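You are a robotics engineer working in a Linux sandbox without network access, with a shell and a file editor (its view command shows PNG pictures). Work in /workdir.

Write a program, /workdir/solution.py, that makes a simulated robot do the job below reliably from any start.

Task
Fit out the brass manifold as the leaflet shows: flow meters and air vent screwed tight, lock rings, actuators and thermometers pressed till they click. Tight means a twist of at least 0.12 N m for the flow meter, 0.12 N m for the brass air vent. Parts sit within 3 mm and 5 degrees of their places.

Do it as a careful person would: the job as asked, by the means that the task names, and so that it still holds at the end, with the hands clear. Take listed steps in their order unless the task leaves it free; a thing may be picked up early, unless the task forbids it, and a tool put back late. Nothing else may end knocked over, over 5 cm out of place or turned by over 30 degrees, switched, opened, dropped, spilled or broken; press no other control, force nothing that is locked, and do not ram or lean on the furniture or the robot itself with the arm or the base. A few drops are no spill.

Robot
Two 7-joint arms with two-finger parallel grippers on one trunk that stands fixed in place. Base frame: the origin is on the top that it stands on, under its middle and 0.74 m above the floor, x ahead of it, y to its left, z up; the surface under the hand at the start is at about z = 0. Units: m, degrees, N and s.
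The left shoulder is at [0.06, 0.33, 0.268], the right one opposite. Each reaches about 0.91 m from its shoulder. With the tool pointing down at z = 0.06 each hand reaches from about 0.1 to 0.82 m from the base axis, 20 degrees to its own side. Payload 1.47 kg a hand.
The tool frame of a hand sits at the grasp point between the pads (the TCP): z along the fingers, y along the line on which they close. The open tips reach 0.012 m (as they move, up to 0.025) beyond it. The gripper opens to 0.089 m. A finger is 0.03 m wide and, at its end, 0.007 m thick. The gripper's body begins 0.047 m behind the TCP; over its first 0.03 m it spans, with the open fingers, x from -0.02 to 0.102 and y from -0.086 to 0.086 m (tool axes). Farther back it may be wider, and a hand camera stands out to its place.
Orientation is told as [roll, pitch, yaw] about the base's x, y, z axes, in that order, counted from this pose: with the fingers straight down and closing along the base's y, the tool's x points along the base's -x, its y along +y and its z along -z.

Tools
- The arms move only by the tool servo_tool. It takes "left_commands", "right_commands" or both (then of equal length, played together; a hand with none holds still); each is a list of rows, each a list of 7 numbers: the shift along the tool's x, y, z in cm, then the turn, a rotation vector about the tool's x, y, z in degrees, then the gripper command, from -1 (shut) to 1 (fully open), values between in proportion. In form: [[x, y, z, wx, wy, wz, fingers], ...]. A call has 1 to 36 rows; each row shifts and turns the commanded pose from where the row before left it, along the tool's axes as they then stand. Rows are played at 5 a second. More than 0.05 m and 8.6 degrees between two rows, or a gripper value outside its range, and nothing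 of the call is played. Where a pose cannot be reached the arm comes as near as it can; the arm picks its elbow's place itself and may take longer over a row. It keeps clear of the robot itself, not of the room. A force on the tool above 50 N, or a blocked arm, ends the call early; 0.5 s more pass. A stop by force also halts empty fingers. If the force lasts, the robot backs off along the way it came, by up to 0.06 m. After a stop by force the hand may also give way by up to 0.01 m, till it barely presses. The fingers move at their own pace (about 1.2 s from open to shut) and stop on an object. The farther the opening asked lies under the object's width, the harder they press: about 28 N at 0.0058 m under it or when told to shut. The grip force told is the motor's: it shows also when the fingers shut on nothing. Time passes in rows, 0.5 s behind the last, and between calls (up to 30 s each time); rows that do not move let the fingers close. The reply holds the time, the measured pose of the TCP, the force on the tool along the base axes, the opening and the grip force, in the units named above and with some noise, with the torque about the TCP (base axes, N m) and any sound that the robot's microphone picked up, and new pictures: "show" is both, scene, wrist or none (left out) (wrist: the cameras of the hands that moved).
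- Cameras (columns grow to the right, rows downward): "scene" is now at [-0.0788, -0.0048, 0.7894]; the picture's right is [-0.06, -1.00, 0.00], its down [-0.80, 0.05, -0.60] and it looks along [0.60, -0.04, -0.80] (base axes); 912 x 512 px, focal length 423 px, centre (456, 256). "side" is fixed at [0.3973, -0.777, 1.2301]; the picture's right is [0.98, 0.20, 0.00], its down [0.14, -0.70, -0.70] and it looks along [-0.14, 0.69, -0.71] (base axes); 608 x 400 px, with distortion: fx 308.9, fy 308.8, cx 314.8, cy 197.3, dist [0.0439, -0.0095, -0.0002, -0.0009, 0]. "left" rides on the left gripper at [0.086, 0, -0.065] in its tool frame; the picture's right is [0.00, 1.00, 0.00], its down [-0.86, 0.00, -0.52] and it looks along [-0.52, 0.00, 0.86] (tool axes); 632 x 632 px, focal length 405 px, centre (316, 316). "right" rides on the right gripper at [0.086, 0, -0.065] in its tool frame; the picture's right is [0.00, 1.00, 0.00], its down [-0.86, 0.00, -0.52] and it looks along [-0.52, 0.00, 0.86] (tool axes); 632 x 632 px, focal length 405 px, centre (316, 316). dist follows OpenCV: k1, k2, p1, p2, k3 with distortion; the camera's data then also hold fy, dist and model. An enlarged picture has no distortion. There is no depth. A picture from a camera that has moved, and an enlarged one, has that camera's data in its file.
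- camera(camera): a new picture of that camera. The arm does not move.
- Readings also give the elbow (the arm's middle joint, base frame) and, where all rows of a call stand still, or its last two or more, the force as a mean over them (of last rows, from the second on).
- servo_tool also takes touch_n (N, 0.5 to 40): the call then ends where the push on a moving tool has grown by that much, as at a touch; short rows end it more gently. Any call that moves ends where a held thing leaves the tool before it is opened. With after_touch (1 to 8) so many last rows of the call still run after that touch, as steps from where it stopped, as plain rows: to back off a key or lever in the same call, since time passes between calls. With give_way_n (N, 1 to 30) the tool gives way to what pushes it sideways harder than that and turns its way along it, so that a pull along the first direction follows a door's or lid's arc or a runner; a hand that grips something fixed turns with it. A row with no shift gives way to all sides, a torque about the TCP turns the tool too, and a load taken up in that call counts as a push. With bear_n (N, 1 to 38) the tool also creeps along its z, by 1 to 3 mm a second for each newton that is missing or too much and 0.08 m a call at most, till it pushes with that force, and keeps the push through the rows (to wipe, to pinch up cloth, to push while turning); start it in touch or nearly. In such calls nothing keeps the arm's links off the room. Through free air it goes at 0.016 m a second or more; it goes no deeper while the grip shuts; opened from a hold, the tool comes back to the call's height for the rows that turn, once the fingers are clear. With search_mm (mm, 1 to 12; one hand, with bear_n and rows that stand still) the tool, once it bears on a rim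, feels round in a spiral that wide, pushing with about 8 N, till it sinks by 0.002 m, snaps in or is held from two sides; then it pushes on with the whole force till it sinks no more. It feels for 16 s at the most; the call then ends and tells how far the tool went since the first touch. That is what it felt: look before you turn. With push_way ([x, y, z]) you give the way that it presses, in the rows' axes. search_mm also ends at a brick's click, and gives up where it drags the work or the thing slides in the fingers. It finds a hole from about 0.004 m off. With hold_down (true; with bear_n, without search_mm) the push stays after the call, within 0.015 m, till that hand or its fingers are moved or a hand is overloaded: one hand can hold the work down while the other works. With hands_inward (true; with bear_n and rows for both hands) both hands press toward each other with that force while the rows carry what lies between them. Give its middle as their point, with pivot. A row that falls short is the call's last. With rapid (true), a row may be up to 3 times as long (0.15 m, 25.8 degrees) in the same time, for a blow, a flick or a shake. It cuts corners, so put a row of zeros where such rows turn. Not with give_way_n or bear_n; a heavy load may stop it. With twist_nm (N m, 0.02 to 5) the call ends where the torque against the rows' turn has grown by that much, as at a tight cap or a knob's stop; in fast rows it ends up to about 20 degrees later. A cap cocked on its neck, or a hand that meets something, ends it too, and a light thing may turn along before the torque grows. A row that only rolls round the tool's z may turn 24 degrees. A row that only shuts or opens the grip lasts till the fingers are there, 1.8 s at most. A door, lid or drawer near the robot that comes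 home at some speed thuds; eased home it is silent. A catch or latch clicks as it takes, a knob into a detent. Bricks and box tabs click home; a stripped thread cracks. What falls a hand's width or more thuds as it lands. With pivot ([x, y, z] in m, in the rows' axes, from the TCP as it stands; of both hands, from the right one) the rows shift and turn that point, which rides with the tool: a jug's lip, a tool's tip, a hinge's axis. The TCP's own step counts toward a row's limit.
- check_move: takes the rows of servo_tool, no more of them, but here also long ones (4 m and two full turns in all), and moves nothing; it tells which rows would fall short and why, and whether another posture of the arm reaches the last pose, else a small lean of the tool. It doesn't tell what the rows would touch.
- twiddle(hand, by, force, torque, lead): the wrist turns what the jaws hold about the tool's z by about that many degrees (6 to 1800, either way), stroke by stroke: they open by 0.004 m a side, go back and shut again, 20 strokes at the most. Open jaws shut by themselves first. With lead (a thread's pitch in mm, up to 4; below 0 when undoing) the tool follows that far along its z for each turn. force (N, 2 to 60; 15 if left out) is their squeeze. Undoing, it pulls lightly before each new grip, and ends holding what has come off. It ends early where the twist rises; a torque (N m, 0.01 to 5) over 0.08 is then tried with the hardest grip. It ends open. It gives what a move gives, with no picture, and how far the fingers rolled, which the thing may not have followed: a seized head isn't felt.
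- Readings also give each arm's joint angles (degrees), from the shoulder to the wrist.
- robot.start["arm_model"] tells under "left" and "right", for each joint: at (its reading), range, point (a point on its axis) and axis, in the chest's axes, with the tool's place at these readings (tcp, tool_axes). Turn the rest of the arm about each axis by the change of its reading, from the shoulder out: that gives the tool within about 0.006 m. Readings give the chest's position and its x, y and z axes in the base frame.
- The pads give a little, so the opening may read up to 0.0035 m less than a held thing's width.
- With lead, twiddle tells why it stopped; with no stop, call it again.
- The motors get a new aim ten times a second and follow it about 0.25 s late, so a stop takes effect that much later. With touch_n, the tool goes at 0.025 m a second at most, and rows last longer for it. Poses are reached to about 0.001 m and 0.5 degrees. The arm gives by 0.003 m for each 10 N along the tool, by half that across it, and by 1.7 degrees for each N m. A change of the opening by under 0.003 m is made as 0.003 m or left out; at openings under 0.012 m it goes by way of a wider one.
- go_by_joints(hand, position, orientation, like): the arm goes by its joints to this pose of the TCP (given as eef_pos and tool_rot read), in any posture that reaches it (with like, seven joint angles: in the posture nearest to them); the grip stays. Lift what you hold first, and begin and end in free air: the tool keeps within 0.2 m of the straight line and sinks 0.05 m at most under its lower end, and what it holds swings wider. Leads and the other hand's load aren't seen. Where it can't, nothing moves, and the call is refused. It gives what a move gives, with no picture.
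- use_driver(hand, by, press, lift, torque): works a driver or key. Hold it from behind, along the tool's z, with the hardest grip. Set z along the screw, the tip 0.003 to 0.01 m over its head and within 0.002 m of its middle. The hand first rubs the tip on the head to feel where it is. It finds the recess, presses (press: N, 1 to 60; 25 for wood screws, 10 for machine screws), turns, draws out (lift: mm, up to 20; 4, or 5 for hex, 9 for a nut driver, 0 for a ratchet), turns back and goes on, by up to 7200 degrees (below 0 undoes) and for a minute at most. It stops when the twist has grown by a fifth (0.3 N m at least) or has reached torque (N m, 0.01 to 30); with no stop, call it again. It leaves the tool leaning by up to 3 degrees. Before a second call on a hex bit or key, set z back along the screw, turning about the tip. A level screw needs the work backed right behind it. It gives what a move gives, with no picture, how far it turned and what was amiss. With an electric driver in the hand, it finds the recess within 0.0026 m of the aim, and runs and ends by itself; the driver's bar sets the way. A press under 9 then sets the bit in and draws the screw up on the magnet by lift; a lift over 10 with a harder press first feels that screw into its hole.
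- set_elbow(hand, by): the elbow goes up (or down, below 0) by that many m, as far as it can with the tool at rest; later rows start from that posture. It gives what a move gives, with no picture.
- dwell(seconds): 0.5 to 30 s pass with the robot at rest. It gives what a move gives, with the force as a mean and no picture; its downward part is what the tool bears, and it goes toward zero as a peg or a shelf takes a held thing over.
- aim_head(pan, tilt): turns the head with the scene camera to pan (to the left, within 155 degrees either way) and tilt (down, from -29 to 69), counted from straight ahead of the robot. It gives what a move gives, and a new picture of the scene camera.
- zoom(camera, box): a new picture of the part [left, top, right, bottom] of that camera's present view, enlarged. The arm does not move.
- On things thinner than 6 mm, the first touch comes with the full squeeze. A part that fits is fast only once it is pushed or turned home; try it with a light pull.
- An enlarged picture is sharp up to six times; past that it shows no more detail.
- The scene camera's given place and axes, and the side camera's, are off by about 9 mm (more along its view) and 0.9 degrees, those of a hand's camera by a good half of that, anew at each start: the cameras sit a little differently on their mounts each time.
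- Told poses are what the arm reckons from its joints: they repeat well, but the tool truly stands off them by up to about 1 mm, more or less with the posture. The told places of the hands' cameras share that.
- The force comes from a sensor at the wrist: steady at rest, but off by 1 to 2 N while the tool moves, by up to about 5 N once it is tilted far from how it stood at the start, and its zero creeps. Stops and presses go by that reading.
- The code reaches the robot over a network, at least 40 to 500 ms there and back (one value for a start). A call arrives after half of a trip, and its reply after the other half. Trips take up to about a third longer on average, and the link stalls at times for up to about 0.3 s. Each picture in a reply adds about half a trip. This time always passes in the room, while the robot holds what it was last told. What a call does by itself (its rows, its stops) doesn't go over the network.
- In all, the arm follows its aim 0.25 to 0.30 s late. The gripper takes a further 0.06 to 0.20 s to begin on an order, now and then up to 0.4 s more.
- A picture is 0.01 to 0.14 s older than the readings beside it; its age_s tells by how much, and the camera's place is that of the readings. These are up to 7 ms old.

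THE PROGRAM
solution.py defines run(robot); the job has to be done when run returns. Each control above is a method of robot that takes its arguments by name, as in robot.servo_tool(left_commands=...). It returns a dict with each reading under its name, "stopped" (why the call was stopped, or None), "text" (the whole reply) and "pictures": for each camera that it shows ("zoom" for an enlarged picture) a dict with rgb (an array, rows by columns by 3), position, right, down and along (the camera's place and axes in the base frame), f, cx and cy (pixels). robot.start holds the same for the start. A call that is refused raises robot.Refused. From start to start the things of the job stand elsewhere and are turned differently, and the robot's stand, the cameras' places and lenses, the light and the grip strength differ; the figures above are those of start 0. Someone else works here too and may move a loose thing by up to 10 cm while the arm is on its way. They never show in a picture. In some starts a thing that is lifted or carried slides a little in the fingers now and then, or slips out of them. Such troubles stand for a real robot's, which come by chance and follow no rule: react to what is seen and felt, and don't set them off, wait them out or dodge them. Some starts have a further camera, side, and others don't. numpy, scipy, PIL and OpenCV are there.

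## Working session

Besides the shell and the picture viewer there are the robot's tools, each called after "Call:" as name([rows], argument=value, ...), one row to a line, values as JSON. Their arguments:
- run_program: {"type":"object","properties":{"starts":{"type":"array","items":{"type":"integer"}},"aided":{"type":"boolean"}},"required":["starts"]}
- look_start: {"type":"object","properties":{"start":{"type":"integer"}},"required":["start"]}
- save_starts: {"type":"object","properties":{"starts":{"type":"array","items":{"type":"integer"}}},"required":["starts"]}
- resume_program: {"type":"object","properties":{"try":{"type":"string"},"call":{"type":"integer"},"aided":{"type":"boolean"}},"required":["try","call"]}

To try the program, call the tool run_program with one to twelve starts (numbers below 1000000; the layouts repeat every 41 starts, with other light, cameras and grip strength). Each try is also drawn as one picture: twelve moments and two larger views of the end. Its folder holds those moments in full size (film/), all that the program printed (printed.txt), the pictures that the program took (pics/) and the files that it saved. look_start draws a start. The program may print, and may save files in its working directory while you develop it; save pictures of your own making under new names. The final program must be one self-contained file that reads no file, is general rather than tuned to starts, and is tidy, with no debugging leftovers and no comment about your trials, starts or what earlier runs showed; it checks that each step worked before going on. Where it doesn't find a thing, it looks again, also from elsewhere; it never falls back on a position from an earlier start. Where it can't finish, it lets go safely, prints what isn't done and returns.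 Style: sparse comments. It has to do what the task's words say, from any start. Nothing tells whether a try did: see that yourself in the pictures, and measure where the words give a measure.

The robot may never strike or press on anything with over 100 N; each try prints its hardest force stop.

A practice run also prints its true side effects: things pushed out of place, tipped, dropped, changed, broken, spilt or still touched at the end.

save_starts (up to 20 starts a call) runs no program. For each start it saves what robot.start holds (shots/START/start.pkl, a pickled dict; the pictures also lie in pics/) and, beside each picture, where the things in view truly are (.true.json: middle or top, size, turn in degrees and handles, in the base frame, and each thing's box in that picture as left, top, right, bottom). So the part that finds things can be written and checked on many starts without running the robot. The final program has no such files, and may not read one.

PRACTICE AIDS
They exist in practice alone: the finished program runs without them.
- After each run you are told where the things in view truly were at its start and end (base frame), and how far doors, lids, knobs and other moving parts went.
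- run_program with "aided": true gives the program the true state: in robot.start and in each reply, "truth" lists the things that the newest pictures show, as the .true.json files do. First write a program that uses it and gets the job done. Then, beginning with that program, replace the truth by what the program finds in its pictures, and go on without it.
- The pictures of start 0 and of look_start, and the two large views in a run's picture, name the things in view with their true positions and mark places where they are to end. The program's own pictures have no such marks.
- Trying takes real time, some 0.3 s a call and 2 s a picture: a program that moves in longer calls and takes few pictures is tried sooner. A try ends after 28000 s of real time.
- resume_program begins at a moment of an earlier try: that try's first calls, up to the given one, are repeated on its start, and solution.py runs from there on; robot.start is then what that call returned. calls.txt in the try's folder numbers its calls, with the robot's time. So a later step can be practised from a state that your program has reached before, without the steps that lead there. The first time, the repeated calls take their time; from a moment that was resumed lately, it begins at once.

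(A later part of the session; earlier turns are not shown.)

```bash
cd /workdir && cat src/e_arm.py
```

```text
# ---------------------------------------------------------------- the arms

OPEN = 0.089


def reach_of_tips(width):
    """How far the finger tips stand beyond the TCP at this opening."""
    return 0.055 * np.sqrt(1 - (0.645 - (OPEN - width) / 0.11) ** 2) - 0.030


def finger_boxes(width, pad=0):
    """Pads, their backs, knuckles and links in the tool's axes, grown by pad mm."""
    inner, tip = 500 * width, 1000 * reach_of_tips(width)
    sizes = ((15.5, 7.2, 0, 45), (9, 14.5, 8, 45), (13, 22, 44, 52), (13, 32, 52, 62), (13, 42, 62, 100))
    return [Box((-x - pad, x + pad), (side * (inner - pad / 2), side * (inner + y + pad)), (tip - z1, tip - z0 + pad))
            for x, y, z0, z1 in sizes for side in (-1, 1)]


HAND_BODY = np.vstack([box.shell(0.011) for box in (Box((-22, 22), (-45, 45), (-80, -47)), Box((22, 103), (-46, 46), (-120, -47)),
                                                    Box((-42, 42), (-62, 62), (-170, -80)))])


@functools.lru_cache(64)
def hand_points(width):
    return np.vstack([box.shell(0.006) for box in finger_boxes(width)] + [HAND_BODY])


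def grasp_at(height, width, lean, depth, side=0.0):
    """The tool in a part's axes, leaning camera up by so many degrees, the tips so deep past that height of its axis."""
    R = DOWNWARD @ turn([0, np.radians(lean), 0])
    return Frame(height * UP + R @ [side, 0, depth - reach_of_tips(width)], R)


def tools_at(frame, grasp):
    """The poses of the tool with this grasp of a part at this frame; on a fallen part the fingers close level."""
    if frame.axis[2] ** 2 > 0.97:
        spins = np.radians(np.arange(0, 360, 10))
    else:
        spins = bearing(np.cross(UP, frame.axis) @ frame.R) - bearing(grasp.R[:, 1]) + np.array([0, np.pi])
    tools = [frame * Frame(R=turn(UP * spin)) * grasp for spin in spins]
    return [tool for tool in tools if tool.axis[2] < 0.1]


def grasps(kind, frame):
    """Ways to hold a part that keep the hand off the floor: a few for each lean, the plainest first."""
    band, reach = np.outer(np.arange(*kind.band, 0.0005), UP), reach_of_tips(kind.width)
    corners = np.array([[x, y * (kind.width / 2 + 0.007), reach] for x in (-0.0155, 0.0155) for y in (-1, 1)])
    floors = [(box, Frame()) for box in GROUND + RACKS]
    found = []
    for lean in np.arange(-14, 15) * 11.25:
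        options = []
        for depth, side in itertools.product((6, 3, 0, -3), range(-12, 13, 3)):
            grasp = grasp_at(kind.pinch, kind.width, lean, depth / 1000, side / 1000)
            x, _, z = grasp.local(band).T
            contact = 0.5 * np.sum((np.abs(x) < 0.014) & (z < reach - 0.0015) & (z > -0.01))
            if contact >= 4 and (abs(lean) > 80 or grasp(corners)[:, 2].min() > (0.007 if kind.screwed else 0.0015)):
                options.append((abs(lean) / 12 + (lean < 0) + (6 - depth) / 4 + abs(side) / 5 + max(0, 7 - contact) / 2, grasp))
        options = ((cost, grasp) for cost, grasp in sorted(options, key=lambda option: option[0])
                   if any(gap(tool(corners), floors).min() > 0.0018 for tool in tools_at(frame, grasp)[::9 if frame.tilt < 10 else 1]))
        found += itertools.islice(options, 3)
    return [grasp for _, grasp in sorted(found, key=lambda option: option[0])]


class Chain:
    """An arm's kinematics in the base frame."""

    def __init__(self, start, hand):
        model = start['arm_model'][hand]
        chest = Frame(start['chest position'], np.array(start['chest axes']).T)
        self.zero, self.limits = np.radians(model['at']), np.radians(model['range'])
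        self.points, self.axes = chest(model['point']), unit(np.array(model['axis']) @ chest.R.T)
        self.tool = chest * Frame(model['tcp'], Rotation.from_matrix(np.array(model['tool_axes']).T).as_matrix())
        self.shoulder = self.points[1]

    def forward(self, q):
        frame, points, axes = Frame(), [], []
        for point, axis, angle in zip(self.points, self.axes, q - self.zero):
            points.append(frame(point))
            axes.append(frame.R @ axis)
            R = turn(axis * angle)
            frame = frame * Frame(point - R @ point, R)
        return frame * self.tool, np.array(points), np.array(axes)

    def spans(self, goal):
        """A quick test whether the wrist is near enough to the shoulder."""
        x, y, z = goal.local(self.shoulder)
        return np.hypot(z + 0.247, np.hypot(x, y) - 0.076) < 0.642

    def solve(self, goal):
        """Joint angles with the elbow straight above the arm and room to every limit, or None."""
        q = np.radians([0, 15, 0, 110, 0, 55, 0])
        tool, _, axes = self.forward(q)
        q[0] = wrap(bearing(goal.p - self.shoulder) - bearing(tool.p - self.shoulder)) * axes[0, 2]
        tool, _, axes = self.forward(q)
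        q[6] = wrap(bearing(goal.R[:, 1]) - bearing(tool.R[:, 1])) * axes[6, 2]
        low = np.maximum(self.limits[:, 0] + 0.1, np.radians([-180, -90, -1, 42, -130, -95, -155]))
        high = np.minimum(self.limits[:, 1] - 0.1, np.radians([180, 120, 1, 180, 130, 180, 155]))
        for _ in range(30):
            tool, points, axes = self.forward(q)
            miss = np.r_[goal.p - tool.p, 0.2 * turn_of(goal.R @ tool.R.T)]
            if np.linalg.norm(miss) < 3e-4:
                return q if abs(q[5]) > 0.2 else None
            J = np.vstack([np.cross(axes, tool.p - points).T, 0.2 * axes.T]) * [1, 1, 0, 1, 1, 1, 1]
            step = J.T @ np.linalg.solve(J @ J.T + 1e-4 * np.eye(6), miss)
            q = np.clip(q + step * min(1, 0.4 / np.abs(step).max()), low, high)
        return None

    def links(self, q):
        """Points along the middle of the arm, from halfway up the upper arm to the hand."""
        tool, points, _ = self.forward(q)
        bends = [(points[1] + points[2]) / 2, points[2], points[3], points[5], points[6], tool([0, 0, -0.15])]
        return np.vstack([np.linspace(a, b, 8) for a, b in zip(bends, bends[1:])])


class Arm:
    """One arm with its hand and camera. Frames are in the kit's axes, as this arm finds them."""

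    def __init__(self, robot, hand, world, readings):
        self.robot, self.hand, self.world, self.readings = robot, hand, world, readings
        self.chain = Chain(robot.start, hand)
        self.kit, self.calibrated, self.parked = Frame(), False, False
        picture = robot.start['pictures'][hand]
        axes = Rotation.from_matrix(np.array([picture['right'], picture['down'], picture['along']]).T)
        self.mount = self.eye = self.told.inverse() * Frame(picture['position'], axes.as_matrix())
        self.opening = OPEN
        self.part = self.hold = None
        self.unloaded, self.clicked = np.zeros(3), False

    def read(self, name):
        return np.array(self.readings[f'{self.hand}_{name}'], float)

    @property
    def told(self):
        return Frame(self.read('eef_pos'), Rotation.from_euler('xyz', self.read('tool_rot'), degrees=True).as_matrix() @ DOWNWARD)

    @property
    def tool(self):
        return self.kit.inverse() * self.told

    @property
    def force(self):
        return self.read('wrist_force') @ self.kit.R

    @property
    def width(self):
        return float(self.read('grip_width'))

    @property
    def carried(self):
        return self.tool * self.hold

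    @property
    def shoulder(self):
        return self.kit.local(self.chain.shoulder)

    def call(self, control, **arguments):
        try:
            reply = getattr(self.robot, control)(**arguments)
        except self.robot.Refused as refusal:
            raise Setback(f'{control} was refused: {refusal}')
        self.readings.update(reply)
        self.clicked |= any(sound in str(reply.get('heard')) for sound in ('snap', 'click'))
        if self.part and (self.width < self.part.kind.width / 2 or 'left the tool' in (reply['stopped'] or '')):
            part = self.part
            part.frame, part.state, self.part = self.carried, 'lost', None
            raise Setback(f'the {part.kind.name} slipped out of the fingers')
        return reply

    def play(self, rows, **options):
        """Plays rows of shift (m) and turn (radians) in the tool's axes."""
        fingers = 2 * self.opening / OPEN - 1
        rows = [[float(v) for v in (*row[:3] * 100, *np.degrees(row[3:]), fingers)] for row in rows]
        for first in range(0, len(rows), 36):
            reply = self.call('servo_tool', **{f'{self.hand}_commands': rows[first:first + 36], 'show': 'none', **options})
            if reply['stopped']:
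                break
        return reply

    def rows(self, goals, step):
        rows, last = [], self.tool
        for goal in goals:
            shift, swing = goal.p - last.p, turn_of(last.R.T @ goal.R)
            n = int(max(np.linalg.norm(shift) / step, np.degrees(np.linalg.norm(swing)) / 8)) + 1
            rows += [np.r_[shift @ last.R @ turn(swing * i / n), swing] / n for i in range(n)]
            last = goal
        return rows

    def move(self, *goals, step=0.035, **options):
        reply = self.play(self.rows(goals, step), **options)
        if reply['stopped']:
            raise Setback(f"the {self.hand} arm was stopped: {reply['stopped']}")
        return reply

    def miss(self, goal):
        return np.linalg.norm(goal.p - self.tool.p) + 0.05 * np.linalg.norm(turn_of(goal.R @ self.tool.R.T))

    def settle(self, goal, within=0.0006):
        for _ in range(3):
            if self.miss(goal) > within:
                self.move(goal, touch_n=10)
        if self.miss(goal) > 0.003:
            raise Setback(f'the {self.hand} arm falls short')

    def feel(self, goal, newtons, step=0.005):
        """Moves towards the goal; true if something was touched on the way."""
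        return bool(self.play(self.rows([goal], step), touch_n=newtons)['stopped'])

    def descend(self, goal):
        if self.feel(goal, 6):
            raise Setback(f'the {self.hand} hand met something on its way down')

    def tare(self):
        self.unloaded, self.clicked = self.force, False

    def bear(self, newtons, travel):
        """Bears down in steps, giving way sideways, up to a click, that force or that much travel; then eases off."""
        lowest = self.tool.p[2] - travel
        for _ in range(24):
            push = self.force - self.unloaded
            if self.clicked or self.tool.p[2] < lowest or push[2] > newtons - 1.5:
                break
            shift = np.r_[np.clip(push[:2] * 0.00025, -0.001, 0.001), -0.00042 * min(newtons - push[2], 7)]
            self.play([np.r_[shift @ self.tool.R / 3, 0, 0, 0]] * 3, touch_n=12)
        self.ease_off()

    def ease_off(self):
        for _ in range(6):
            push = self.force - self.unloaded
            if np.linalg.norm(push) > 2.5:
                self.play([np.r_[push * [0.00025, 0.00025, 0.00038] @ self.tool.R / 2, 0, 0, 0]] * 2)

    def feel_for_hole(self):
        self.play([STILL] * 2, bear_n=9, search_mm=4, push_way=(-UP @ self.tool.R).tolist())
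        self.ease_off()

    def grip(self, opening):
        if opening != self.opening:
            self.opening = opening
            self.play([STILL])

    def let_go(self, state, opening):
        part, self.part = self.part, None
        part.frame, part.state = self.carried, state
        self.grip(opening)

    def look(self):
        picture = self.play([STILL], show='wrist')['pictures'][self.hand]
        hand = [(box, self.eye.inverse()) for box in finger_boxes(self.width, 1)]
        if self.part:
            hand.append((self.part.kind.shape, self.eye.inverse() * self.hold))
        view = View(picture, self.tool * self.eye, hand)
        self.world.balance(view)
        return view

    def correct(self, view, x):
        """Takes over a nudge of the camera that the manifold's picture asks for."""
        self.kit = self.kit * view.camera * view.camera.nudged(x, 0.1 * UP).inverse()
        view.camera = view.camera.nudged(x, 0.1 * UP)

    def look_at_manifold(self):
        view = self.look()
        x = self.world.align(view)
        if x is not None:
            self.correct(view, x)
        return view

    def joints_for(self, tool):
        q = self.chain.solve(self.kit * tool)
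        if q is not None:
            links = self.kit.local(self.chain.links(q))
            if gap(links, self.world.solids() + [(LeafletZone, Frame())], 0.07).min() > 0.055:
                return q
        return None

    def load(self):
        points = hand_points(self.width)
        return np.vstack([points, self.hold(self.part.kind.shape.hull)]) if self.part else points

    def above(self, tool, points=None):
        """The tool raised till everything that it carries clears everything on the board."""
        lowest = tool(self.load() if points is None else points)[:, 2].min()
        return tool.shifted(UP * max(0, self.world.ceiling() + 0.015 - lowest))

    def rise(self):
        goal = self.above(self.tool)
        if goal.p[2] > self.tool.p[2] + 0.003:
            self.move(self.tool.shifted(UP * min(0.015, goal.p[2] - self.tool.p[2])), step=0.008)
            self.move(goal, step=0.025)

    def travel(self, goal):
        """Over the top of everything to a goal in free air, turning the way that the joints allow."""
        self.parked = False
        self.rise()
        start, q0, q1 = self.tool, np.radians(self.read('joint angles')), self.chain.solve(self.kit * goal)
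        if q1 is None:
            raise Setback(f'the {self.hand} arm does not reach')
        points, path = self.load(), []
        n = int(max(np.linalg.norm(goal.p - start.p) / 0.034, np.degrees(np.abs(q1 - q0).max()) / 9)) + 1
        for share in np.arange(1, n) / n:
            R = self.kit.R.T @ self.chain.forward(q0 + share * (q1 - q0))[0].R
            tool = self.above(Frame(start.p + share * (goal.p - start.p), R), points)
            while self.calibrated and LeafletZone.distance(tool(points)).min() < 0.005:
                tool = tool.shifted(0.01 * UP)
            path.append(tool)
        self.move(*path, goal, step=0.045)
        if self.miss(goal) > 0.006 or abs(self.read('joint angles')[2]) > 60:
            self.repose(goal)

    def repose(self, goal):
        """Takes the elbow-up posture by the joints, well above the work."""
        toward = unit((self.shoulder - goal.p) * [1, 1, 0]) * max(0, np.linalg.norm((self.shoulder - goal.p)[:2]) - 0.55)
        high = goal.shifted(toward + UP * max(0, 0.36 - goal.p[2]))
        q = self.chain.solve(self.kit * high)
        if q is None:
            raise Setback(f'the {self.hand} arm does not reach')
        self.move(Frame(high.p, self.tool.R))
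        self.by_joints(self.kit * high, q)
        self.move(goal)

    def by_joints(self, told, q):
        angles = Rotation.from_matrix(told.R @ DOWNWARD).as_euler('xyz', degrees=True)
        self.call('go_by_joints', hand=self.hand, position=told.p.tolist(), orientation=angles.tolist(), like=np.degrees(q).tolist())

    def outward(self, point, swing=0, lean=0):
        """The tool at a point, its camera swung so many degrees from straight away from the shoulder."""
        heading = bearing(np.array(point) - self.shoulder) + np.radians(180 + swing)
        return Frame(point, turn(UP * heading) @ DOWNWARD @ turn([0, np.radians(lean), 0]))

    def resting_place(self):
        return self.outward(self.kit.local([0.42, self.chain.shoulder[1] * 1.15, 0.38]))

    def unfold(self):
        goal = self.resting_place()
        self.move(self.tool.shifted(UP * max(0, goal.p[2] - self.tool.p[2])), Frame(goal.p, self.tool.R))
        self.by_joints(self.kit * goal, self.chain.solve(self.kit * goal))
        self.parked = True

    def park(self):
        if not self.parked:
            self.travel(self.resting_place())
            self.parked = True

    def stance(self, frame, grasp, width, part=None):
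        """The best tool pose for this grasp of a part at this frame, or None."""
        points = hand_points(width)
        carried = np.vstack([points, grasp.inverse().p])
        solids = self.world.solids(part) + [(LeafletZone, Frame())]
        tools = tools_at(frame, grasp)
        swings = [(wrap(bearing(np.cross(t.R[:, 1], -UP)) - bearing(t.p - self.shoulder)) / 1.6) ** 2 for t in tools]
        best, least = None, np.inf
        for cost, tool in sorted(zip(swings, tools), key=lambda option: option[0]):
            raised = self.above(tool, carried)
            if cost > least or not self.chain.spans(self.kit * raised):
                continue
            swept = np.vstack([tool(points), tool(points[::3]) + 0.015 * UP, tool(points[1::3]) + 0.04 * UP])
            gaps = np.array([gap(swept, [solid], 0.009).min() for solid in solids])
            cost += np.sum((1 - gaps / 0.009) ** 2) * 4
            if gaps.min() > 0.0012 and cost < least and all(self.joints_for(t) is not None for t in (tool, raised)):
                best, least = tool, cost
        return best
```

```bash
cd /workdir && cat src/f_job.py; cat dev/z_dev.py; cat dev/build.sh
```

```text
# ---------------------------------------------------------------- the job

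SIDES = ((0, 25), (70, 10), (-70, 10))


class Job:
    def __init__(self, robot):
        self.world, readings = World(), dict(robot.start)
        self.arms = [Arm(robot, hand, self.world, readings) for hand in HANDS]

    @property
    def holder(self):
        return next((arm for arm in self.arms if arm.part), None)

    def nearest(self, *points):
        return sorted(self.arms, key=lambda arm: max(np.linalg.norm((p - arm.shoulder)[:2]) for p in points))

    def use(self, arm):
        for other in self.arms:
            if other is not arm:
                other.park()
        if not arm.calibrated:
            self.calibrate(arm)
        return arm

    # ------------------------------------------------------------ looking

    def find_kit(self):
        for arm in self.arms:
            arm.kit, arm.calibrated = Frame(), False
        spots = [(x, y, side) for x, y in ((0.5, 0.17), (0.66, 0.2), (0.5, 0.4), (0.38, 0.1)) for side in (-1, 1)]
        for x, y, side in spots:
            arm, other = self.arms[::side]
            other.park()
            arm.travel(arm.outward([x, side * y, 0.37], lean=30))
            view = arm.look()
            for guess in list(self.world.guesses(view)):
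                view.camera = guess.inverse() * arm.told * arm.eye
                x = self.world.align(view, wide=True)
                if x is not None:
                    arm.kit = guess
                    arm.correct(view, x)
                    arm.kit = other.kit = Frame(arm.kit.p * [1, 1, 0], turn(UP * bearing(arm.kit.R[:, 0])))
                    return
        raise Setback('the manifold is not in sight')

    def vantage(self, arm, target, height, swing=0, lean=0):
        """A pose within reach from which the camera has the target well in view."""
        tool = arm.outward(target * [1, 1, 0] + height * UP, swing, lean)
        ray = (tool * arm.eye).R @ unit(np.array([0, -0.2, 1]))
        camera = (tool * arm.eye).p
        tool = tool.shifted((target - camera - ray * (target[2] - camera[2]) / ray[2]) * [1, 1, 0])
        for back in np.arange(0, 0.16, 0.02):
            goal = arm.above(tool.shifted(back * unit((arm.shoulder - tool.p) * [1, 1, 0])))
            if arm.joints_for(goal) is not None and LeafletZone.distance(goal(arm.load())).min() > 0.01:
                return goal
        return None

    def calibrate(self, arm):
        """Finds the kit's frame and the camera's place on the hand from several sides of the manifold."""
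        arm.grip(OPEN)
        shots = []
        for swing, lean, height in ((0, 30, 0.24), (95, 0, 0.21), (0, 0, 0.2), (-95, 0, 0.21), (50, 15, 0.2), (-50, 15, 0.2)):
            goal = self.vantage(arm, np.array([0, -0.02, 0.1]), height, swing, lean)
            if goal is not None and len(shots) < 4:
                arm.travel(goal)
                view = arm.look()
                x = self.world.align(view, wide=True)
                if x is not None:
                    shots.append((view, arm.tool, x))
        if len(shots) < 3:
            raise Setback(f'the {arm.hand} camera does not make out the manifold')

        def camera(x, i):
            tool = Frame().nudged(x[:6], 0.1 * UP) * shots[i][1]
            return (tool * arm.eye.nudged(x[6:12])).nudged(x[12 + 6 * i:18 + 6 * i], 0.1 * UP)

        sightings = [self.world.manifold(shot[0], lambda x, i=i: camera(x, i)) for i, shot in enumerate(shots)]
        sigma = np.r_[spread((30, 30, 1.5), (0.1, 0.1, 5)), spread(5, 0.6), np.tile(spread(0.4, 0.06), len(shots))]
        x = refine(sightings, np.r_[np.zeros(12), np.ravel([shot[2] for shot in shots])], sigma, (3, 3, 2, 2))
        arm.kit = arm.kit * Frame().nudged(x[:6], 0.1 * UP).inverse()
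        arm.eye, arm.calibrated = arm.eye.nudged(x[6:12]), True

    def view_of(self, target, swing=0, lean=25):
        """A picture of the target from whichever arm gets there, or None."""
        for arm in self.nearest(target):
            goal = self.vantage(arm, target, 0.2, swing, lean)
            if goal is not None:
                self.use(arm).grip(OPEN)
                arm.travel(goal)
                return arm.look_at_manifold() if np.linalg.norm(target[:2]) < 0.15 else arm.look()
        return None

    def find(self, kind, seat):
        """Looks for missing parts of the kind: where they were last, then all over the board and from other sides."""
        spots = [part.frame.p for part in self.world.of('lost', kind)]
        spots += sorted(np.array([[0, -0.26, 0], [0, 0.26, 0], [0, 0, 0]]),
                        key=lambda spot: np.linalg.norm(spot - spots[0]) if spots else 0)
        for (swing, lean), spot in itertools.product(SIDES, spots):
            view = self.world.missing(kind) and self.view_of(np.r_[spot[:2], 0.04], swing, lean)
            if view:
                for part in self.world.of('lost', kind):
                    if not self.world.of('seated') and self.world.in_seat(view, part, seat, FOUND):
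                        part.state = 'seated'
                self.world.update(view, [kind], fallen=True)

    def check_hold(self, arm, view):
        """Measures how the held part sits in the fingers."""
        tool, hold = arm.tool, arm.hold
        pinch, sigma = hold(arm.part.kind.pinch * UP), spread((1.5, 0.4, 1.5), (0.3, 1.5, 0.3))
        view.hand = view.hand[:-1]
        sighting = Sighting(view, arm.part.kind.shape, lambda x: (tool * arm.eye, tool * hold.nudged(x, pinch)), [])
        near = refine([sighting], sighting.scan(STILL, offsets(1.5, 0.5, 1.5, ry=2, step=0.5), 2)[0], sigma)
        far = sighting.scan(STILL, offsets(8, 0, 10, ry=16, turn_step=2), 3)[0]
        far = refine([sighting], sighting.scan(far, offsets(2, 0.5, 2, ry=3, step=0.5), 2)[0], 3 * sigma)
        near_score, far_score = sighting.score(near)[0], sighting.score(far)[0]
        if max(near_score, far_score) > 0.25:
            arm.hold = hold.nudged(far if far_score > near_score + 0.06 else near, pinch)

    def inspect(self, arm, part, seat):
        """Makes sure by eye that the part is home."""
        kind = part.kind
        arm.rise()
        views = itertools.chain([arm.look_at_manifold()], (self.view_of(seat.p, *side) for side in SIDES))
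        if not any(view and self.world.in_seat(view, part, seat) for view in views):
            part.state = 'lost'
            raise Setback(f'the {kind.name} is not in its seat')
        if part.frame.p[2] > kind.home + 0.0025 or part.frame.tilt > 5:
            raise Setback(f'the {kind.name} is not home')
        part.frame, part.state = Frame(np.r_[seat.p[:2], kind.home]), 'fast'

    # ------------------------------------------------------------ planning

    def takes(self, part, seat):
        """The arm, grasp, opening and tool pose of each way to take the part, the plainest first."""
        for grasp, arm in itertools.product(grasps(part.kind, part.frame), self.nearest(part.middle, seat.p)):
            for opening in part.kind.width + np.array([0.014, 0.008]):
                tool = arm.stance(part.frame, grasp, opening, part)
                if tool:
                    yield arm, grasp, opening, tool
                    break

    def take_for(self, part, goal, takes):
        """The first of the takes with which the part can be brought to the goal, or None."""
        return next((take for take in takes if take[0].stance(goal, take[1], part.kind.width + 0.006, part)), None)

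    def rests(self, part):
        """Frames in which the part can be left on the board, the more upright ones first."""
        spots = list(self.world.clear_spots(part))
        return (frame for rise in part.kind.lies for spot in spots for frame in resting(part.kind, spot, rise, 45))

    def plan_relay(self, part, seat):
        """A take and a rest that leave the part more upright, or such that it can go straight to its seat."""
        takes, frame = list(self.takes(part, seat)), part.frame
        for rest in self.rests(part):
            take = rest.tilt < frame.tilt + 20 and self.take_for(part, rest, takes)
            if take:
                part.frame = rest
                better = rest.tilt < frame.tilt - 20 or self.take_for(part, seat, self.takes(part, seat))
                part.frame = frame
                if better:
                    return take, rest
        return None

    # ------------------------------------------------------------ handling

    def aim_at(self, arm, part, tool):
        """Looks again; gives the tool pose moved along with the part."""
        middle, axis = part.middle, part.frame.axis
        self.world.update(arm.look())
        if part.state != 'loose' or np.linalg.norm(part.middle - middle) > 0.005 or angle_between(axis, part.frame.axis) > 8:
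            raise Setback(f'the {part.kind.name} is no longer where it was')
        return tool.nudged(np.r_[part.middle - middle, UP * turn_of(swing_onto(axis, part.frame.axis))], middle)

    def pick(self, part, arm, grasp, opening, tool):
        self.use(arm).grip(opening)
        arm.travel(arm.above(tool))
        tool = self.aim_at(arm, part, tool)
        headroom = part.frame(part.kind.shape.hull)[:, 2].max() + 0.01 - tool(arm.load())[:, 2].min()
        for lift in (headroom, 0):
            arm.descend(tool.shifted(lift * UP))
            tool = self.aim_at(arm, part, tool)
        arm.settle(tool)
        arm.grip(0)
        if abs(arm.width - part.kind.width) > 0.003:
            arm.grip(min(OPEN, max(opening, arm.width + 0.01)))
            raise Setback(f'the fingers did not close on the {part.kind.name} as they should')
        hold = arm.tool.inverse() * part.frame
        hold = hold.shifted([0, -hold(part.kind.pinch * UP)[1], 0])
        arm.part, arm.hold, part.state = part, hold, 'held'
        arm.rise()

    def bring(self, goal, standoff):
        """Carries the held part to so far over the goal; gives the tool pose at which it is at the goal."""
        arm = self.holder
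        tool = arm.stance(goal, arm.hold.inverse(), arm.part.kind.width + 0.006)
        if tool is None:
            raise Setback(f'the {arm.part.kind.name} can not be brought to its place in this grip')

        def pose():
            R = swing_onto((tool * arm.hold).axis, goal.axis) @ tool.R
            return Frame(goal.p - R @ arm.hold.p, R)

        arm.travel(arm.above(pose()))
        self.check_hold(arm, arm.look_at_manifold())
        arm.descend(pose().shifted(UP * standoff))
        arm.settle(pose().shifted(UP * standoff))
        arm.tare()
        return pose()

    def set_down(self, rest=None):
        arm = self.holder
        if arm:
            width = arm.part.kind.width + 0.006
            rest = rest or next((rest for rest in self.rests(arm.part) if arm.stance(rest, arm.hold.inverse(), width)), None)
            if rest is None:
                raise Setback(f'there is no room to put the {arm.part.kind.name} down')
            arm.feel(self.bring(rest, 0.005).shifted(-0.005 * UP), 3, step=0.002)
            arm.let_go('loose', width + 0.004)
            arm.rise()

    def fetch(self, kind, seat):
        """Takes up a part of the kind, fallen ones first; one that lies too awkwardly is laid anew instead."""
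        parts = sorted(self.world.of('loose', kind), key=lambda part: (part.frame.tilt < 10, part.frame.p[0]))
        for part in parts:
            take = self.take_for(part, seat, self.takes(part, seat))
            if take:
                return self.pick(part, *take)
        for part in parts:
            relay = self.plan_relay(part, seat)
            if relay:
                self.pick(part, *relay[0])
                self.set_down(relay[1])
                raise Setback(f'the {kind.name} had to be laid anew')
        raise Setback(f'no {kind.name} is to be found that a hand can take')

    def insert(self, seat):
        arm, kind = self.holder, self.holder.part.kind
        for _ in range(2):
            tool = self.bring(seat, kind.entry - kind.rest + 0.004).shifted(-0.003 * UP)
            for help_along in (lambda: None, lambda: arm.bear(9, 0.002), arm.feel_for_hole, lambda: arm.bear(12, 0.002)):
                help_along()
                if arm.carried.p[2] > kind.rest + 0.0016:
                    arm.feel(Frame(np.r_[arm.tool.p[:2], tool.p[2]], tool.R), 4, step=0.002)
                if arm.carried.p[2] < kind.rest + 0.0016:
                    return
        raise Setback(f'the {kind.name} did not enter its seat')

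    def approach(self, part, seat, grasps, opening):
        """Brings open fingers to a seated part, in the first of the grasps that a hand can make."""
        for grasp, arm in itertools.product(grasps, self.nearest(seat.p)):
            tool = arm.stance(seat, grasp, opening, part)
            if tool:
                self.use(arm).rise()
                arm.grip(opening)
                arm.travel(arm.above(tool))
                if self.world.in_seat(arm.look_at_manifold(), part, seat):
                    tool = tool.shifted(UP * (part.frame.p[2] - seat.p[2]))
                arm.descend(tool)
                arm.settle(tool)
                return arm
        raise Setback(f'no hand reaches the {part.kind.name} in its seat')

    def screw(self, part, seat):
        kind, arm = part.kind, self.holder
        plain = grasp_at(kind.pinch, kind.width, 0, 0.006)
        if arm:
            in_line = arm.tool.tilt > 178 and np.linalg.norm(arm.hold.p[:2]) < 0.002 and abs(arm.hold.p[2] - plain.p[2]) < 0.004
            arm.let_go('seated', arm.opening if in_line else kind.width + 0.01)
        if not (arm and in_line):
            arm = self.approach(part, seat, [plain], kind.width + 0.012)
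        for degrees in (1440, 540):
            reply = arm.call('twiddle', hand=arm.hand, by=degrees, force=20, torque=0.2, lead=2.0)
            arm.opening = arm.width
            if reply['stopped']:
                break
        if 'twist' not in (reply['stopped'] or ''):
            raise Setback(f'the {kind.name} did not come tight')
        return arm

    def press(self, part, seat):
        """Pushes the part home in the grip or, if it slides in the fingers first, with their tips."""
        kind, arm = part.kind, self.holder
        if arm:
            arm.bear(38, arm.carried.p[2] - kind.home + 0.0015)
            arm.let_go('seated', kind.width + 0.008)
            if arm.clicked:
                return arm
        opening, height = kind.crown
        tips = [grasp_at(height + 0.004, opening, lean, 0, 0.014 * (lean > 0)) for lean in (0, 12, 24, 34, 45)]
        arm = self.approach(part, seat, tips, opening + 0.008)
        arm.grip(opening)
        arm.tare()
        if not arm.feel(arm.tool.shifted(UP * (kind.home - kind.rest - 0.007)), 4, step=0.002):
            raise Setback(f'the finger tips missed the {kind.name}')
        arm.bear(42, kind.rest - kind.home + 0.003)
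        return arm

    # ------------------------------------------------------------ the leaflet's steps

    def prepare(self):
        for arm in self.arms:
            if not arm.parked:
                arm.unfold()
        self.find_kit()
        for y in (0.26, -0.26):
            view = self.view_of(np.array([0, y, 0.03]))
            if view:
                self.world.update(view, KINDS)

    def fit(self, kind, seat):
        """One step, taken up wherever an earlier go at it ended."""
        self.set_down()
        if not self.world.of('seated'):
            self.find(kind, seat)
        if not self.world.of('seated'):
            self.fetch(kind, seat)
            self.insert(seat)
        part = (self.world.of('held') + self.world.of('seated'))[0]
        self.inspect((self.screw if kind.screwed else self.press)(part, seat), part, seat)

    def persist(self, action, *arguments, goes=10):
        for _ in range(goes):
            try:
                action(*arguments)
                return True
            except Setback as setback:
                print(f'Setback: {setback}.')
            for arm in self.arms:
                with contextlib.suppress(Setback):
                    arm.rise()
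        return False

    def run(self):
        undone = list(LEAFLET)
        try:
            going = self.persist(self.prepare, goes=3)
            while going and undone:
                kind, x, y = undone[0]
                going = self.persist(self.fit, kind, at(x, y, 1000 * kind.rest))
                undone = undone[going:]
        finally:
            for action in [self.set_down] + [arm.park for arm in self.arms]:
                self.persist(action, goes=3)
            for kind, x, y in undone:
                print(f"Not done: the {kind.name} on the {'FLOW' if x == FLOW else 'RETURN'} bar, {y} mm from the middle loop.")
        if not undone:
            print('The manifold is fitted out.')


def run(robot):
    Job(robot).run()


# ================================================================ development logging
import pickle, time, traceback
np.set_printoptions(precision=1, suppress=True, linewidth=220)
LOG = open('log.txt', 'w', buffering=1)
REC = []
NAMES = {'flow meter': 'flow meter', 'lock ring': 'red lock ring', 'air vent': 'brass air vent', 'actuator': 'white actuator',
         'red thermometer': 'red thermometer', 'blue thermometer': 'blue thermometer'}
_job = [None]
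def log(*a): print('%6.1f' % _job[0].arms[0].readings['t'], *a, file=LOG)
def fr(f): return (f.p.copy(), f.R.copy())
def truth_near(arm, kind, p):
    T = [t for t in arm.readings.get('truth', []) if t['name'] == NAMES[kind.name]]
    return min(T, key=lambda t: np.linalg.norm(t['centre'] - p)) if T else None
_call = Arm.call
def call(self, control, **k):
    try:
        r = _call(self, control, **k)
    except Setback:
        log('     >> heard', self.readings.get('heard'), self.readings.get('stopped'))
        raise
    finally:
        R = self.readings
        rows = k.get(self.hand + '_commands')
        extra = ''
        if self.part and 'truth' in R:
            p = (self.told * self.hold)(self.part.kind.shape.middle); t = truth_near(self, self.part.kind, p)
            if t: extra = 'true-believed %s tilt %s' % ((t['centre'] - p) * 1000, t['tilt'])
        log(' ', self.hand[0], control[:5], len(rows) if rows else '', {a: b for a, b in k.items() if a in ('touch_n', 'by', 'bear_n', 'twist_nm')} or '', 'p', self.tool.p * 1000,
            'F', self.force, 'M%.2f' % self.read('moment')[2], 'w%.1f' % (1000 * self.read('grip_width')), 'q', self.read('joint angles').round().astype(int), extra)
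    if r['stopped'] or 'heard' in r or control == 'twiddle': log('     >>', (r['stopped'] or '')[:110], r.get('heard', ''), r.get('fingers rolled', ''))
    if 'search_mm' in k: log(r['text'][:400])
    return r
Arm.call = call
_look = Arm.look
def look(self):
    v = _look(self)
    who = [f.name for f in traceback.extract_stack()][-4:-1]
    REC.append(dict(hand=self.hand, t=self.readings['t'], who=who, told=fr(self.told), kit=fr(self.kit), eye=fr(self.eye), width=float(self.read('grip_width')),
                    held=self.part and (self.part.kind.name, fr(self.hold)), truth=self.readings.get('truth'), png=cv2.imencode('.jpg', v.rgb[..., ::-1], [cv2.IMWRITE_JPEG_QUALITY, 97, cv2.IMWRITE_JPEG_SAMPLING_FACTOR, cv2.IMWRITE_JPEG_SAMPLING_FACTOR_444])[1],
                    f=v.focal, parts=[(p.kind.name, p.state, fr(p.frame)) for p in self.world.parts], wood=self.world.wood))
    log('VIEW', len(REC) - 1, who)
    return v
Arm.look = look
def gdesc(k, g):
    lean = np.degrees(np.arctan2(g.R[2, 0], -g.R[2, 2])); v = g.local(k.pinch * UP)
    return 'lean %.0f depth %.0f side %.0f' % (lean, 1000 * (reach_of_tips(k.width) - v[2]), -1000 * v[0])
def desc(x):
    if isinstance(x, Kind): return x.name
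    if isinstance(x, Frame): return '%s t%.0f' % (x.p * 1000, x.tilt)
    if isinstance(x, Arm): return x.hand
    if isinstance(x, Part): return '%s %s' % (x.kind.name, desc(x.frame))
    return ''
def truth_of(part):
    arm = _job[0].arms[0]; p = arm.kit(part.middle); t = truth_near(arm, part.kind, p)
    return t and 'true-believed %s true tilt %s' % ((t['centre'] - p) @ arm.kit.R * 1000, t['tilt'])
def wrapm(cls, name, after=None):
    f = getattr(cls, name)
    def g(self, *a, **k):
        t = time.process_time()
        if not after: log('==', name, *[desc(x) for x in a], *([gdesc(a[0].kind, a[2]), 'open %.0f' % (1000 * a[3])] if name == 'pick' else []))
        try: r = f(self, *a, **k)
        except Setback as e:
            if name == 'fit' or name == 'prepare': log('SETBACK', e)
            raise
        if after:
            text = after(self, a, r)
            if text is not None: log('==', name, '%.1fs' % (time.process_time() - t), text)
        return r
    setattr(cls, name, g)
for n in ('prepare', 'fit', 'pick', 'insert', 'press', 'screw', 'approach', 'set_down'): wrapm(Job, n, (lambda s, a, r: a and desc(a[0]) or None) if n == 'set_down' else None)
wrapm(Arm, 'repose'); wrapm(Arm, 'feel_for_hole')
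wrapm(Job, 'calibrate', lambda s, a, r: (a[0].hand, a[0].kit.p * 1000, np.degrees(turn_of(a[0].kit.R)).round(2).tolist(), (a[0].eye.p - a[0].mount.p) * 1000, np.degrees(turn_of(a[0].eye.R @ a[0].mount.R.T))))
wrapm(Job, 'plan_relay', lambda s, a, r: r and desc(r[1]) or 'none')
wrapm(World, 'align', lambda s, a, r: r is not None and '%s %s' % (r[:3] * 1000, np.degrees(r[3:])))
SURE = {}; _last = [0]
_match = World.match
def match(self, kind, *a):
    r = _match(self, kind, *a); _last[0] = max(_last[0], r[1]); return r
World.match = match
def best():
    b, _last[0] = _last[0], 0
    return b
def followed(s, a, r):
    b = best()
    if r: SURE.setdefault(a[1].kind.name, []).append(b)
    if r is False or r and (b < 0.7 or a[1].frame.tilt > 5): return '%s %s sure %.2f %s' % (r, desc(a[1]), b, truth_of(a[1]))
wrapm(World, 'follow', followed)
wrapm(World, 'search', lambda s, a, r: '%s fallen=%s sure %.2f %s %s' % (a[1].name, a[2], best(), r and desc(r), r and truth_of(Part(a[1], r))))
wrapm(World, 'in_seat', lambda s, a, r: '%s sure %.2f %s %s' % (r, best(), desc(a[1]), truth_of(a[1])))
_ch = Job.check_hold
def ch(self, arm, view):
    h = arm.hold; _ch(self, arm, view)
    log('== hold foot', (arm.hold.p - h.p) * 1000, 'turn', np.degrees(turn_of(arm.hold.R @ h.R.T)))
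Job.check_hold = ch
def run(robot):
    job = _job[0] = Job(robot)
    try: job.run()
    finally:
        log('SURE', {k: np.percentile(v, [0, 10, 50]).round(2).tolist() for k, v in SURE.items()})
        pickle.dump(REC, open('rec.pkl', 'wb')); print('t', job.arms[0].readings['t'], 'cpu %.0f' % time.process_time())
#!/bin/sh
cd /workdir; cat src/[a-y]_*.py "$@" > solution.py; python3 -m py_compile solution.py && wc -l solution.py
```

```bash
cd /workdir && ls runs | tail -15; grep -n "SETBACK\|left the tool" runs/011_start4/log.txt | head -30; n=$(grep -n "SETBACK" runs/011_start4/log.txt | head -1 | cut -d: -f1); sed -n "$((n-40)),$((n+6))p" runs/011_start4/log.txt | cut -c1-200
```

```text
010_start0
010_start22
010_start32
011_start0
011_start1
011_start24
011_start3
011_start31
011_start35
011_start4
011_start5
011_start6
011_start7
011_start8
011_start9
387: 709.9      >> stopped in row 2 (right hand): the held thing left the tool; the commanded pose is now the measured one  
388: 709.9 SETBACK the right arm was stopped: stopped in row 2 (right hand): the held thing left the tool; the commanded pose is now the measured one
426: 752.0      >> stopped in row 2 (right hand): the held thing left the tool; the commanded pose is now the measured one  
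427: 752.0 SETBACK the right arm was stopped: stopped in row 2 (right hand): the held thing left the tool; the commanded pose is now the measured one
464: 793.6      >> stopped in row 2 (right hand): the held thing left the tool; the commanded pose is now the measured one  
465: 793.6 SETBACK the right arm was stopped: stopped in row 2 (right hand): the held thing left the tool; the commanded pose is now the measured one
503: 835.3      >> stopped in row 2 (right hand): the held thing left the tool; the commanded pose is now the measured one  
504: 835.3 SETBACK the right arm was stopped: stopped in row 2 (right hand): the held thing left the tool; the commanded pose is now the measured one
540: 874.8      >> stopped in row 2 (right hand): the held thing left the tool; the commanded pose is now the measured one  
541: 874.8 SETBACK the right arm was stopped: stopped in row 2 (right hand): the held thing left the tool; the commanded pose is now the measured one
577: 915.2      >> stopped in row 2 (right hand): the held thing left the tool; the commanded pose is now the measured one  
578: 915.2 SETBACK the right arm was stopped: stopped in row 2 (right hand): the held thing left the tool; the commanded pose is now the measured one
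613: 954.4      >> stopped in row 2 (right hand): the held thing left the tool; the commanded pose is now the measured one  
614: 954.4 SETBACK the right arm was stopped: stopped in row 2 (right hand): the held thing left the tool; the commanded pose is now the measured one
651: 994.7      >> stopped in row 2 (right hand): the held thing left the tool; the commanded pose is now the measured one  
652: 994.7 SETBACK the right arm was stopped: stopped in row 2 (right hand): the held thing left the tool; the commanded pose is now the measured one
689:1035.4      >> stopped in row 2 (right hand): the held thing left the tool; the commanded pose is now the measured one  
690:1035.4 SETBACK the right arm was stopped: stopped in row 2 (right hand): the held thing left the tool; the commanded pose is now the measured one
728:1078.6      >> stopped in row 2 (right hand): the held thing left the tool; the commanded pose is now the measured one  
 665.1   r servo 3 {'touch_n': 12} p [-54.9 -50.1 146.2] F [-3.3 -3.1 21.4] M0.03 w26.8 q [ 17  17  16 110  -5  52  -5] true-believed [ 1.  -0.2  0.1] tilt 0
 666.5   r servo 3 {'touch_n': 12} p [-54.8 -50.  144.8] F [-1.4 -1.2 21.9] M0.02 w26.8 q [ 17  17  16 111  -5  52  -5] true-believed [ 0.8 -0.3  1.5] tilt 0
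 668.0   r servo 3 {'touch_n': 12} p [-54.9 -50.1 142.5] F [-1.5 -1.2 22.5] M0.02 w26.8 q [ 17  17  16 111  -5  51  -5] true-believed [ 0.9 -0.2  3.8] tilt 0
 669.2   r servo 2  p [-55.5 -50.5 142.4] F [3.8 2.3 8.6] M0.02 w26.8 q [ 17  17  16 111  -5  52  -5] true-believed [ 0.5 -0.8  3.9] tilt 0
 670.5   r servo 2  p [-55.6 -50.4 142.5] F [5.6 2.7 3.9] M0.01 w26.8 q [ 17  17  16 111  -5  52  -5] true-believed [ 0.7 -0.9  4.8] tilt 0
 671.8   r servo 2  p [-55.3 -50.3 142.6] F [2.8 0.8 2.5] M0.01 w26.8 q [ 17  17  16 110  -5  52  -5] true-believed [0.5 0.1 4.7] tilt 1
 673.0   r servo 2  p [-55.4 -50.3 142.6] F [3.4 1.3 0.9] M0.02 w26.8 q [ 17  17  16 110  -5  52  -5] true-believed [0.6 0.1 4.7] tilt 1
 674.3   r servo 2  p [-55.2 -50.3 142.6] F [2.  0.8 2.2] M0.02 w26.8 q [ 17  18  16 110  -5  53  -5] true-believed [ 0.5 -0.9  4.7] tilt 1
 675.5   r servo 2  p [-55.3 -50.3 142.6] F [ 0.3 -0.1  2.5] M0.02 w26.8 q [ 17  18  16 110  -5  53  -5] true-believed [ 0.6 -0.8  4.7] tilt 1
 677.0   r servo 1  p [-55.8 -51.  141.9] F [ 0.2 -0.9 -0.4] M0.02 w34.8 q [ 17  18  16 110  -5  53  -5] 
 677.0 == approach lock ring [-55.5 -50.3 114.6] t0 [-55. -50. 119.] t0  
 678.3   r servo 2  p [-55.4 -50.6 156.9] F [ 0.2 -0.7 -0.6] M0.01 w34.8 q [ 17  16  16 109  -5  55  -6] 
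 679.6   r servo 2  p [-55.4 -51.  199.4] F [ 0.2 -0.7 -0.5] M0.02 w34.8 q [ 16  14  16 105  -4  61  -6] 
 680.8   r servo 1  p [-55.3 -50.9 199.3] F [ 0.3 -0.7 -0.4] M0.02 w26.0 q [ 16  14  16 105  -4  61  -6] 
 682.1   r servo 2  p [-55.7 -49.8 199.7] F [ 0.2 -0.5 -0.4] M0.01 w26.0 q [ 18  14  15 105  -4  62   5] 
 683.1   r servo 1  p [-55.5 -49.9 199.6] F [ 0.1 -0.7 -0.4] M0.02 w26.0 q [ 18  14  15 105  -4  62   5] 
 683.1 VIEW 41 ['g', 'approach', 'look_at_manifold']
 683.1 == align 0.2s [ 0.3 -0.1 -0.3] [ 0. -0.  0.]
 683.1 == in_seat 0.1s True sure 1.08 lock ring [-55.  -50.2 119. ] t0 true-believed [ 0.5 -0.3 -0.2] true tilt 0
 686.0   r servo 8 {'touch_n': 6} p [-54.9 -50.3 161.9] F [ 0.3 -0.8 -0.4] M0.01 w26.0 q [ 18  17  15 108  -5  57   5] 
 687.1   r servo 1 {'touch_n': 10} p [-55.  -50.2 162.1] F [ 0.3 -0.7 -0.4] M0.01 w26.0 q [ 18  16  15 108  -5  56   5] 
 688.4   r servo 1  p [-55.  -50.2 162. ] F [ 0.2 -0.7 -0.3] M0.01 w17.9 q [ 18  16  15 108  -5  56   5] 
 690.1   r servo 5 {'touch_n': 4} p [-54.7 -49.9 157.2] F [ 0.2 -0.7  0.4] M0.02 w17.9 q [ 18  17  15 108  -5  55   5] 
 690.1      >> stopped in row 5 (right hand): the force on the tool changed by as much as was asked; the commanded pose now l  
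 691.6   r servo 3 {'touch_n': 12} p [-54.3 -49.6 157.1] F [ 0.6 -0.9  4.2] M0.02 w17.9 q [ 18  17  15 109  -5  55   5] 
 693.0   r servo 3 {'touch_n': 12} p [-54.3 -49.2 157.2] F [-1.8 -2.3  9.3] M0.02 w17.9 q [ 18  17  15 109  -6  55   5] 
 694.5   r servo 3 {'touch_n': 12} p [-54.1 -49.2 157.1] F [-3.8 -2.6 14. ] M0.02 w17.9 q [ 18  17  15 109  -6  55   5] 
 695.9   r servo 3 {'touch_n': 12} p [-54.2 -49.1 157. ] F [-4.1 -3.3 18.5] M0.02 w18.5 q [ 18  16  15 109  -6  55   5] 
 697.3   r servo 3 {'touch_n': 12} p [-54.3 -49.2 156.9] F [-3.4 -2.5 20.8] M0.02 w18.5 q [ 18  16  15 109  -6  54   5] 
 698.8   r servo 3 {'touch_n': 12} p [-54.4 -49.1 156.8] F [-3.9 -3.1 24.9] M0.02 w18.9 q [ 18  16  15 110  -6  54   5] 
 701.0   r servo 3 {'touch_n': 12} p [-54.7 -49.6 156. ] F [-4.2 -4.1 29.2] M0.04 w16.0 q [ 18  16  15 110  -5  53   5] 
 701.0      >>  snap 
 702.3   r servo 2  p [-54.8 -49.9 156.1] F [7.5 4.2 9. ] M-0.01 w16.0 q [ 18  16  15 110  -5  53   5] 
 703.5   r servo 2  p [-54.9 -49.9 156.1] F [5.8 2.  4.6] M0.00 w16.0 q [ 18  16  15 110  -5  54   5] 
 704.8   r servo 2  p [-54.9 -49.9 156.1] F [4.6 1.6 3.9] M0.01 w16.0 q [ 18  16  15 110  -5  54   5] 
 706.0   r servo 2  p [-54.8 -49.9 156.1] F [4.1 2.1 1.7] M0.00 w16.0 q [ 18  16  15 109  -5  54   5] 
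 707.3   r servo 2  p [-54.8 -49.8 156.1] F [2.9 0.4 1.4] M0.01 w16.0 q [ 18  16  15 109  -5  54   5] 
 708.5   r servo 2  p [-54.7 -49.8 156.1] F [ 0.9 -0.5  2.4] M0.01 w16.0 q [ 18  16  15 109  -5  55   5] 
 709.9   r servo 2  p [-54.7 -48.8 170.3] F [ 0.4 -0.3 -0.4] M0.02 w18.9 q [ 18  16  15 107  -5  57   5] 
 709.9      >> stopped in row 2 (right hand): the held thing left the tool; the commanded pose is now the measured one  
 709.9 SETBACK the right arm was stopped: stopped in row 2 (right hand): the held thing left the tool; the commanded pose is now the measured one
 711.2   r servo 2  p [-54.3 -49.1 184.8] F [ 0.5 -0.4 -0.3] M0.01 w18.9 q [ 18  15  15 106  -5  59   5] 
 712.2   r servo 1  p [-55.6 -48.4 199.7] F [ 0.5 -0.5 -0.2] M0.02 w18.9 q [ 18  14  15 105  -4  62   5] 
 712.2 == fit lock ring [-55. -50. 119.] t0
 712.2 == press lock ring [-55.  -50.2 119. ] t0 [-55. -50. 119.] t0
 712.2 == approach lock ring [-55.  -50.2 119. ] t0 [-55. -50. 119.] t0  
 713.6   r servo 1  p [-55.5 -48.4 199.6] F [ 0.5 -0.4 -0.3] M0.02 w26.0 q [ 18  14  15 105  -4  62   5] 
```

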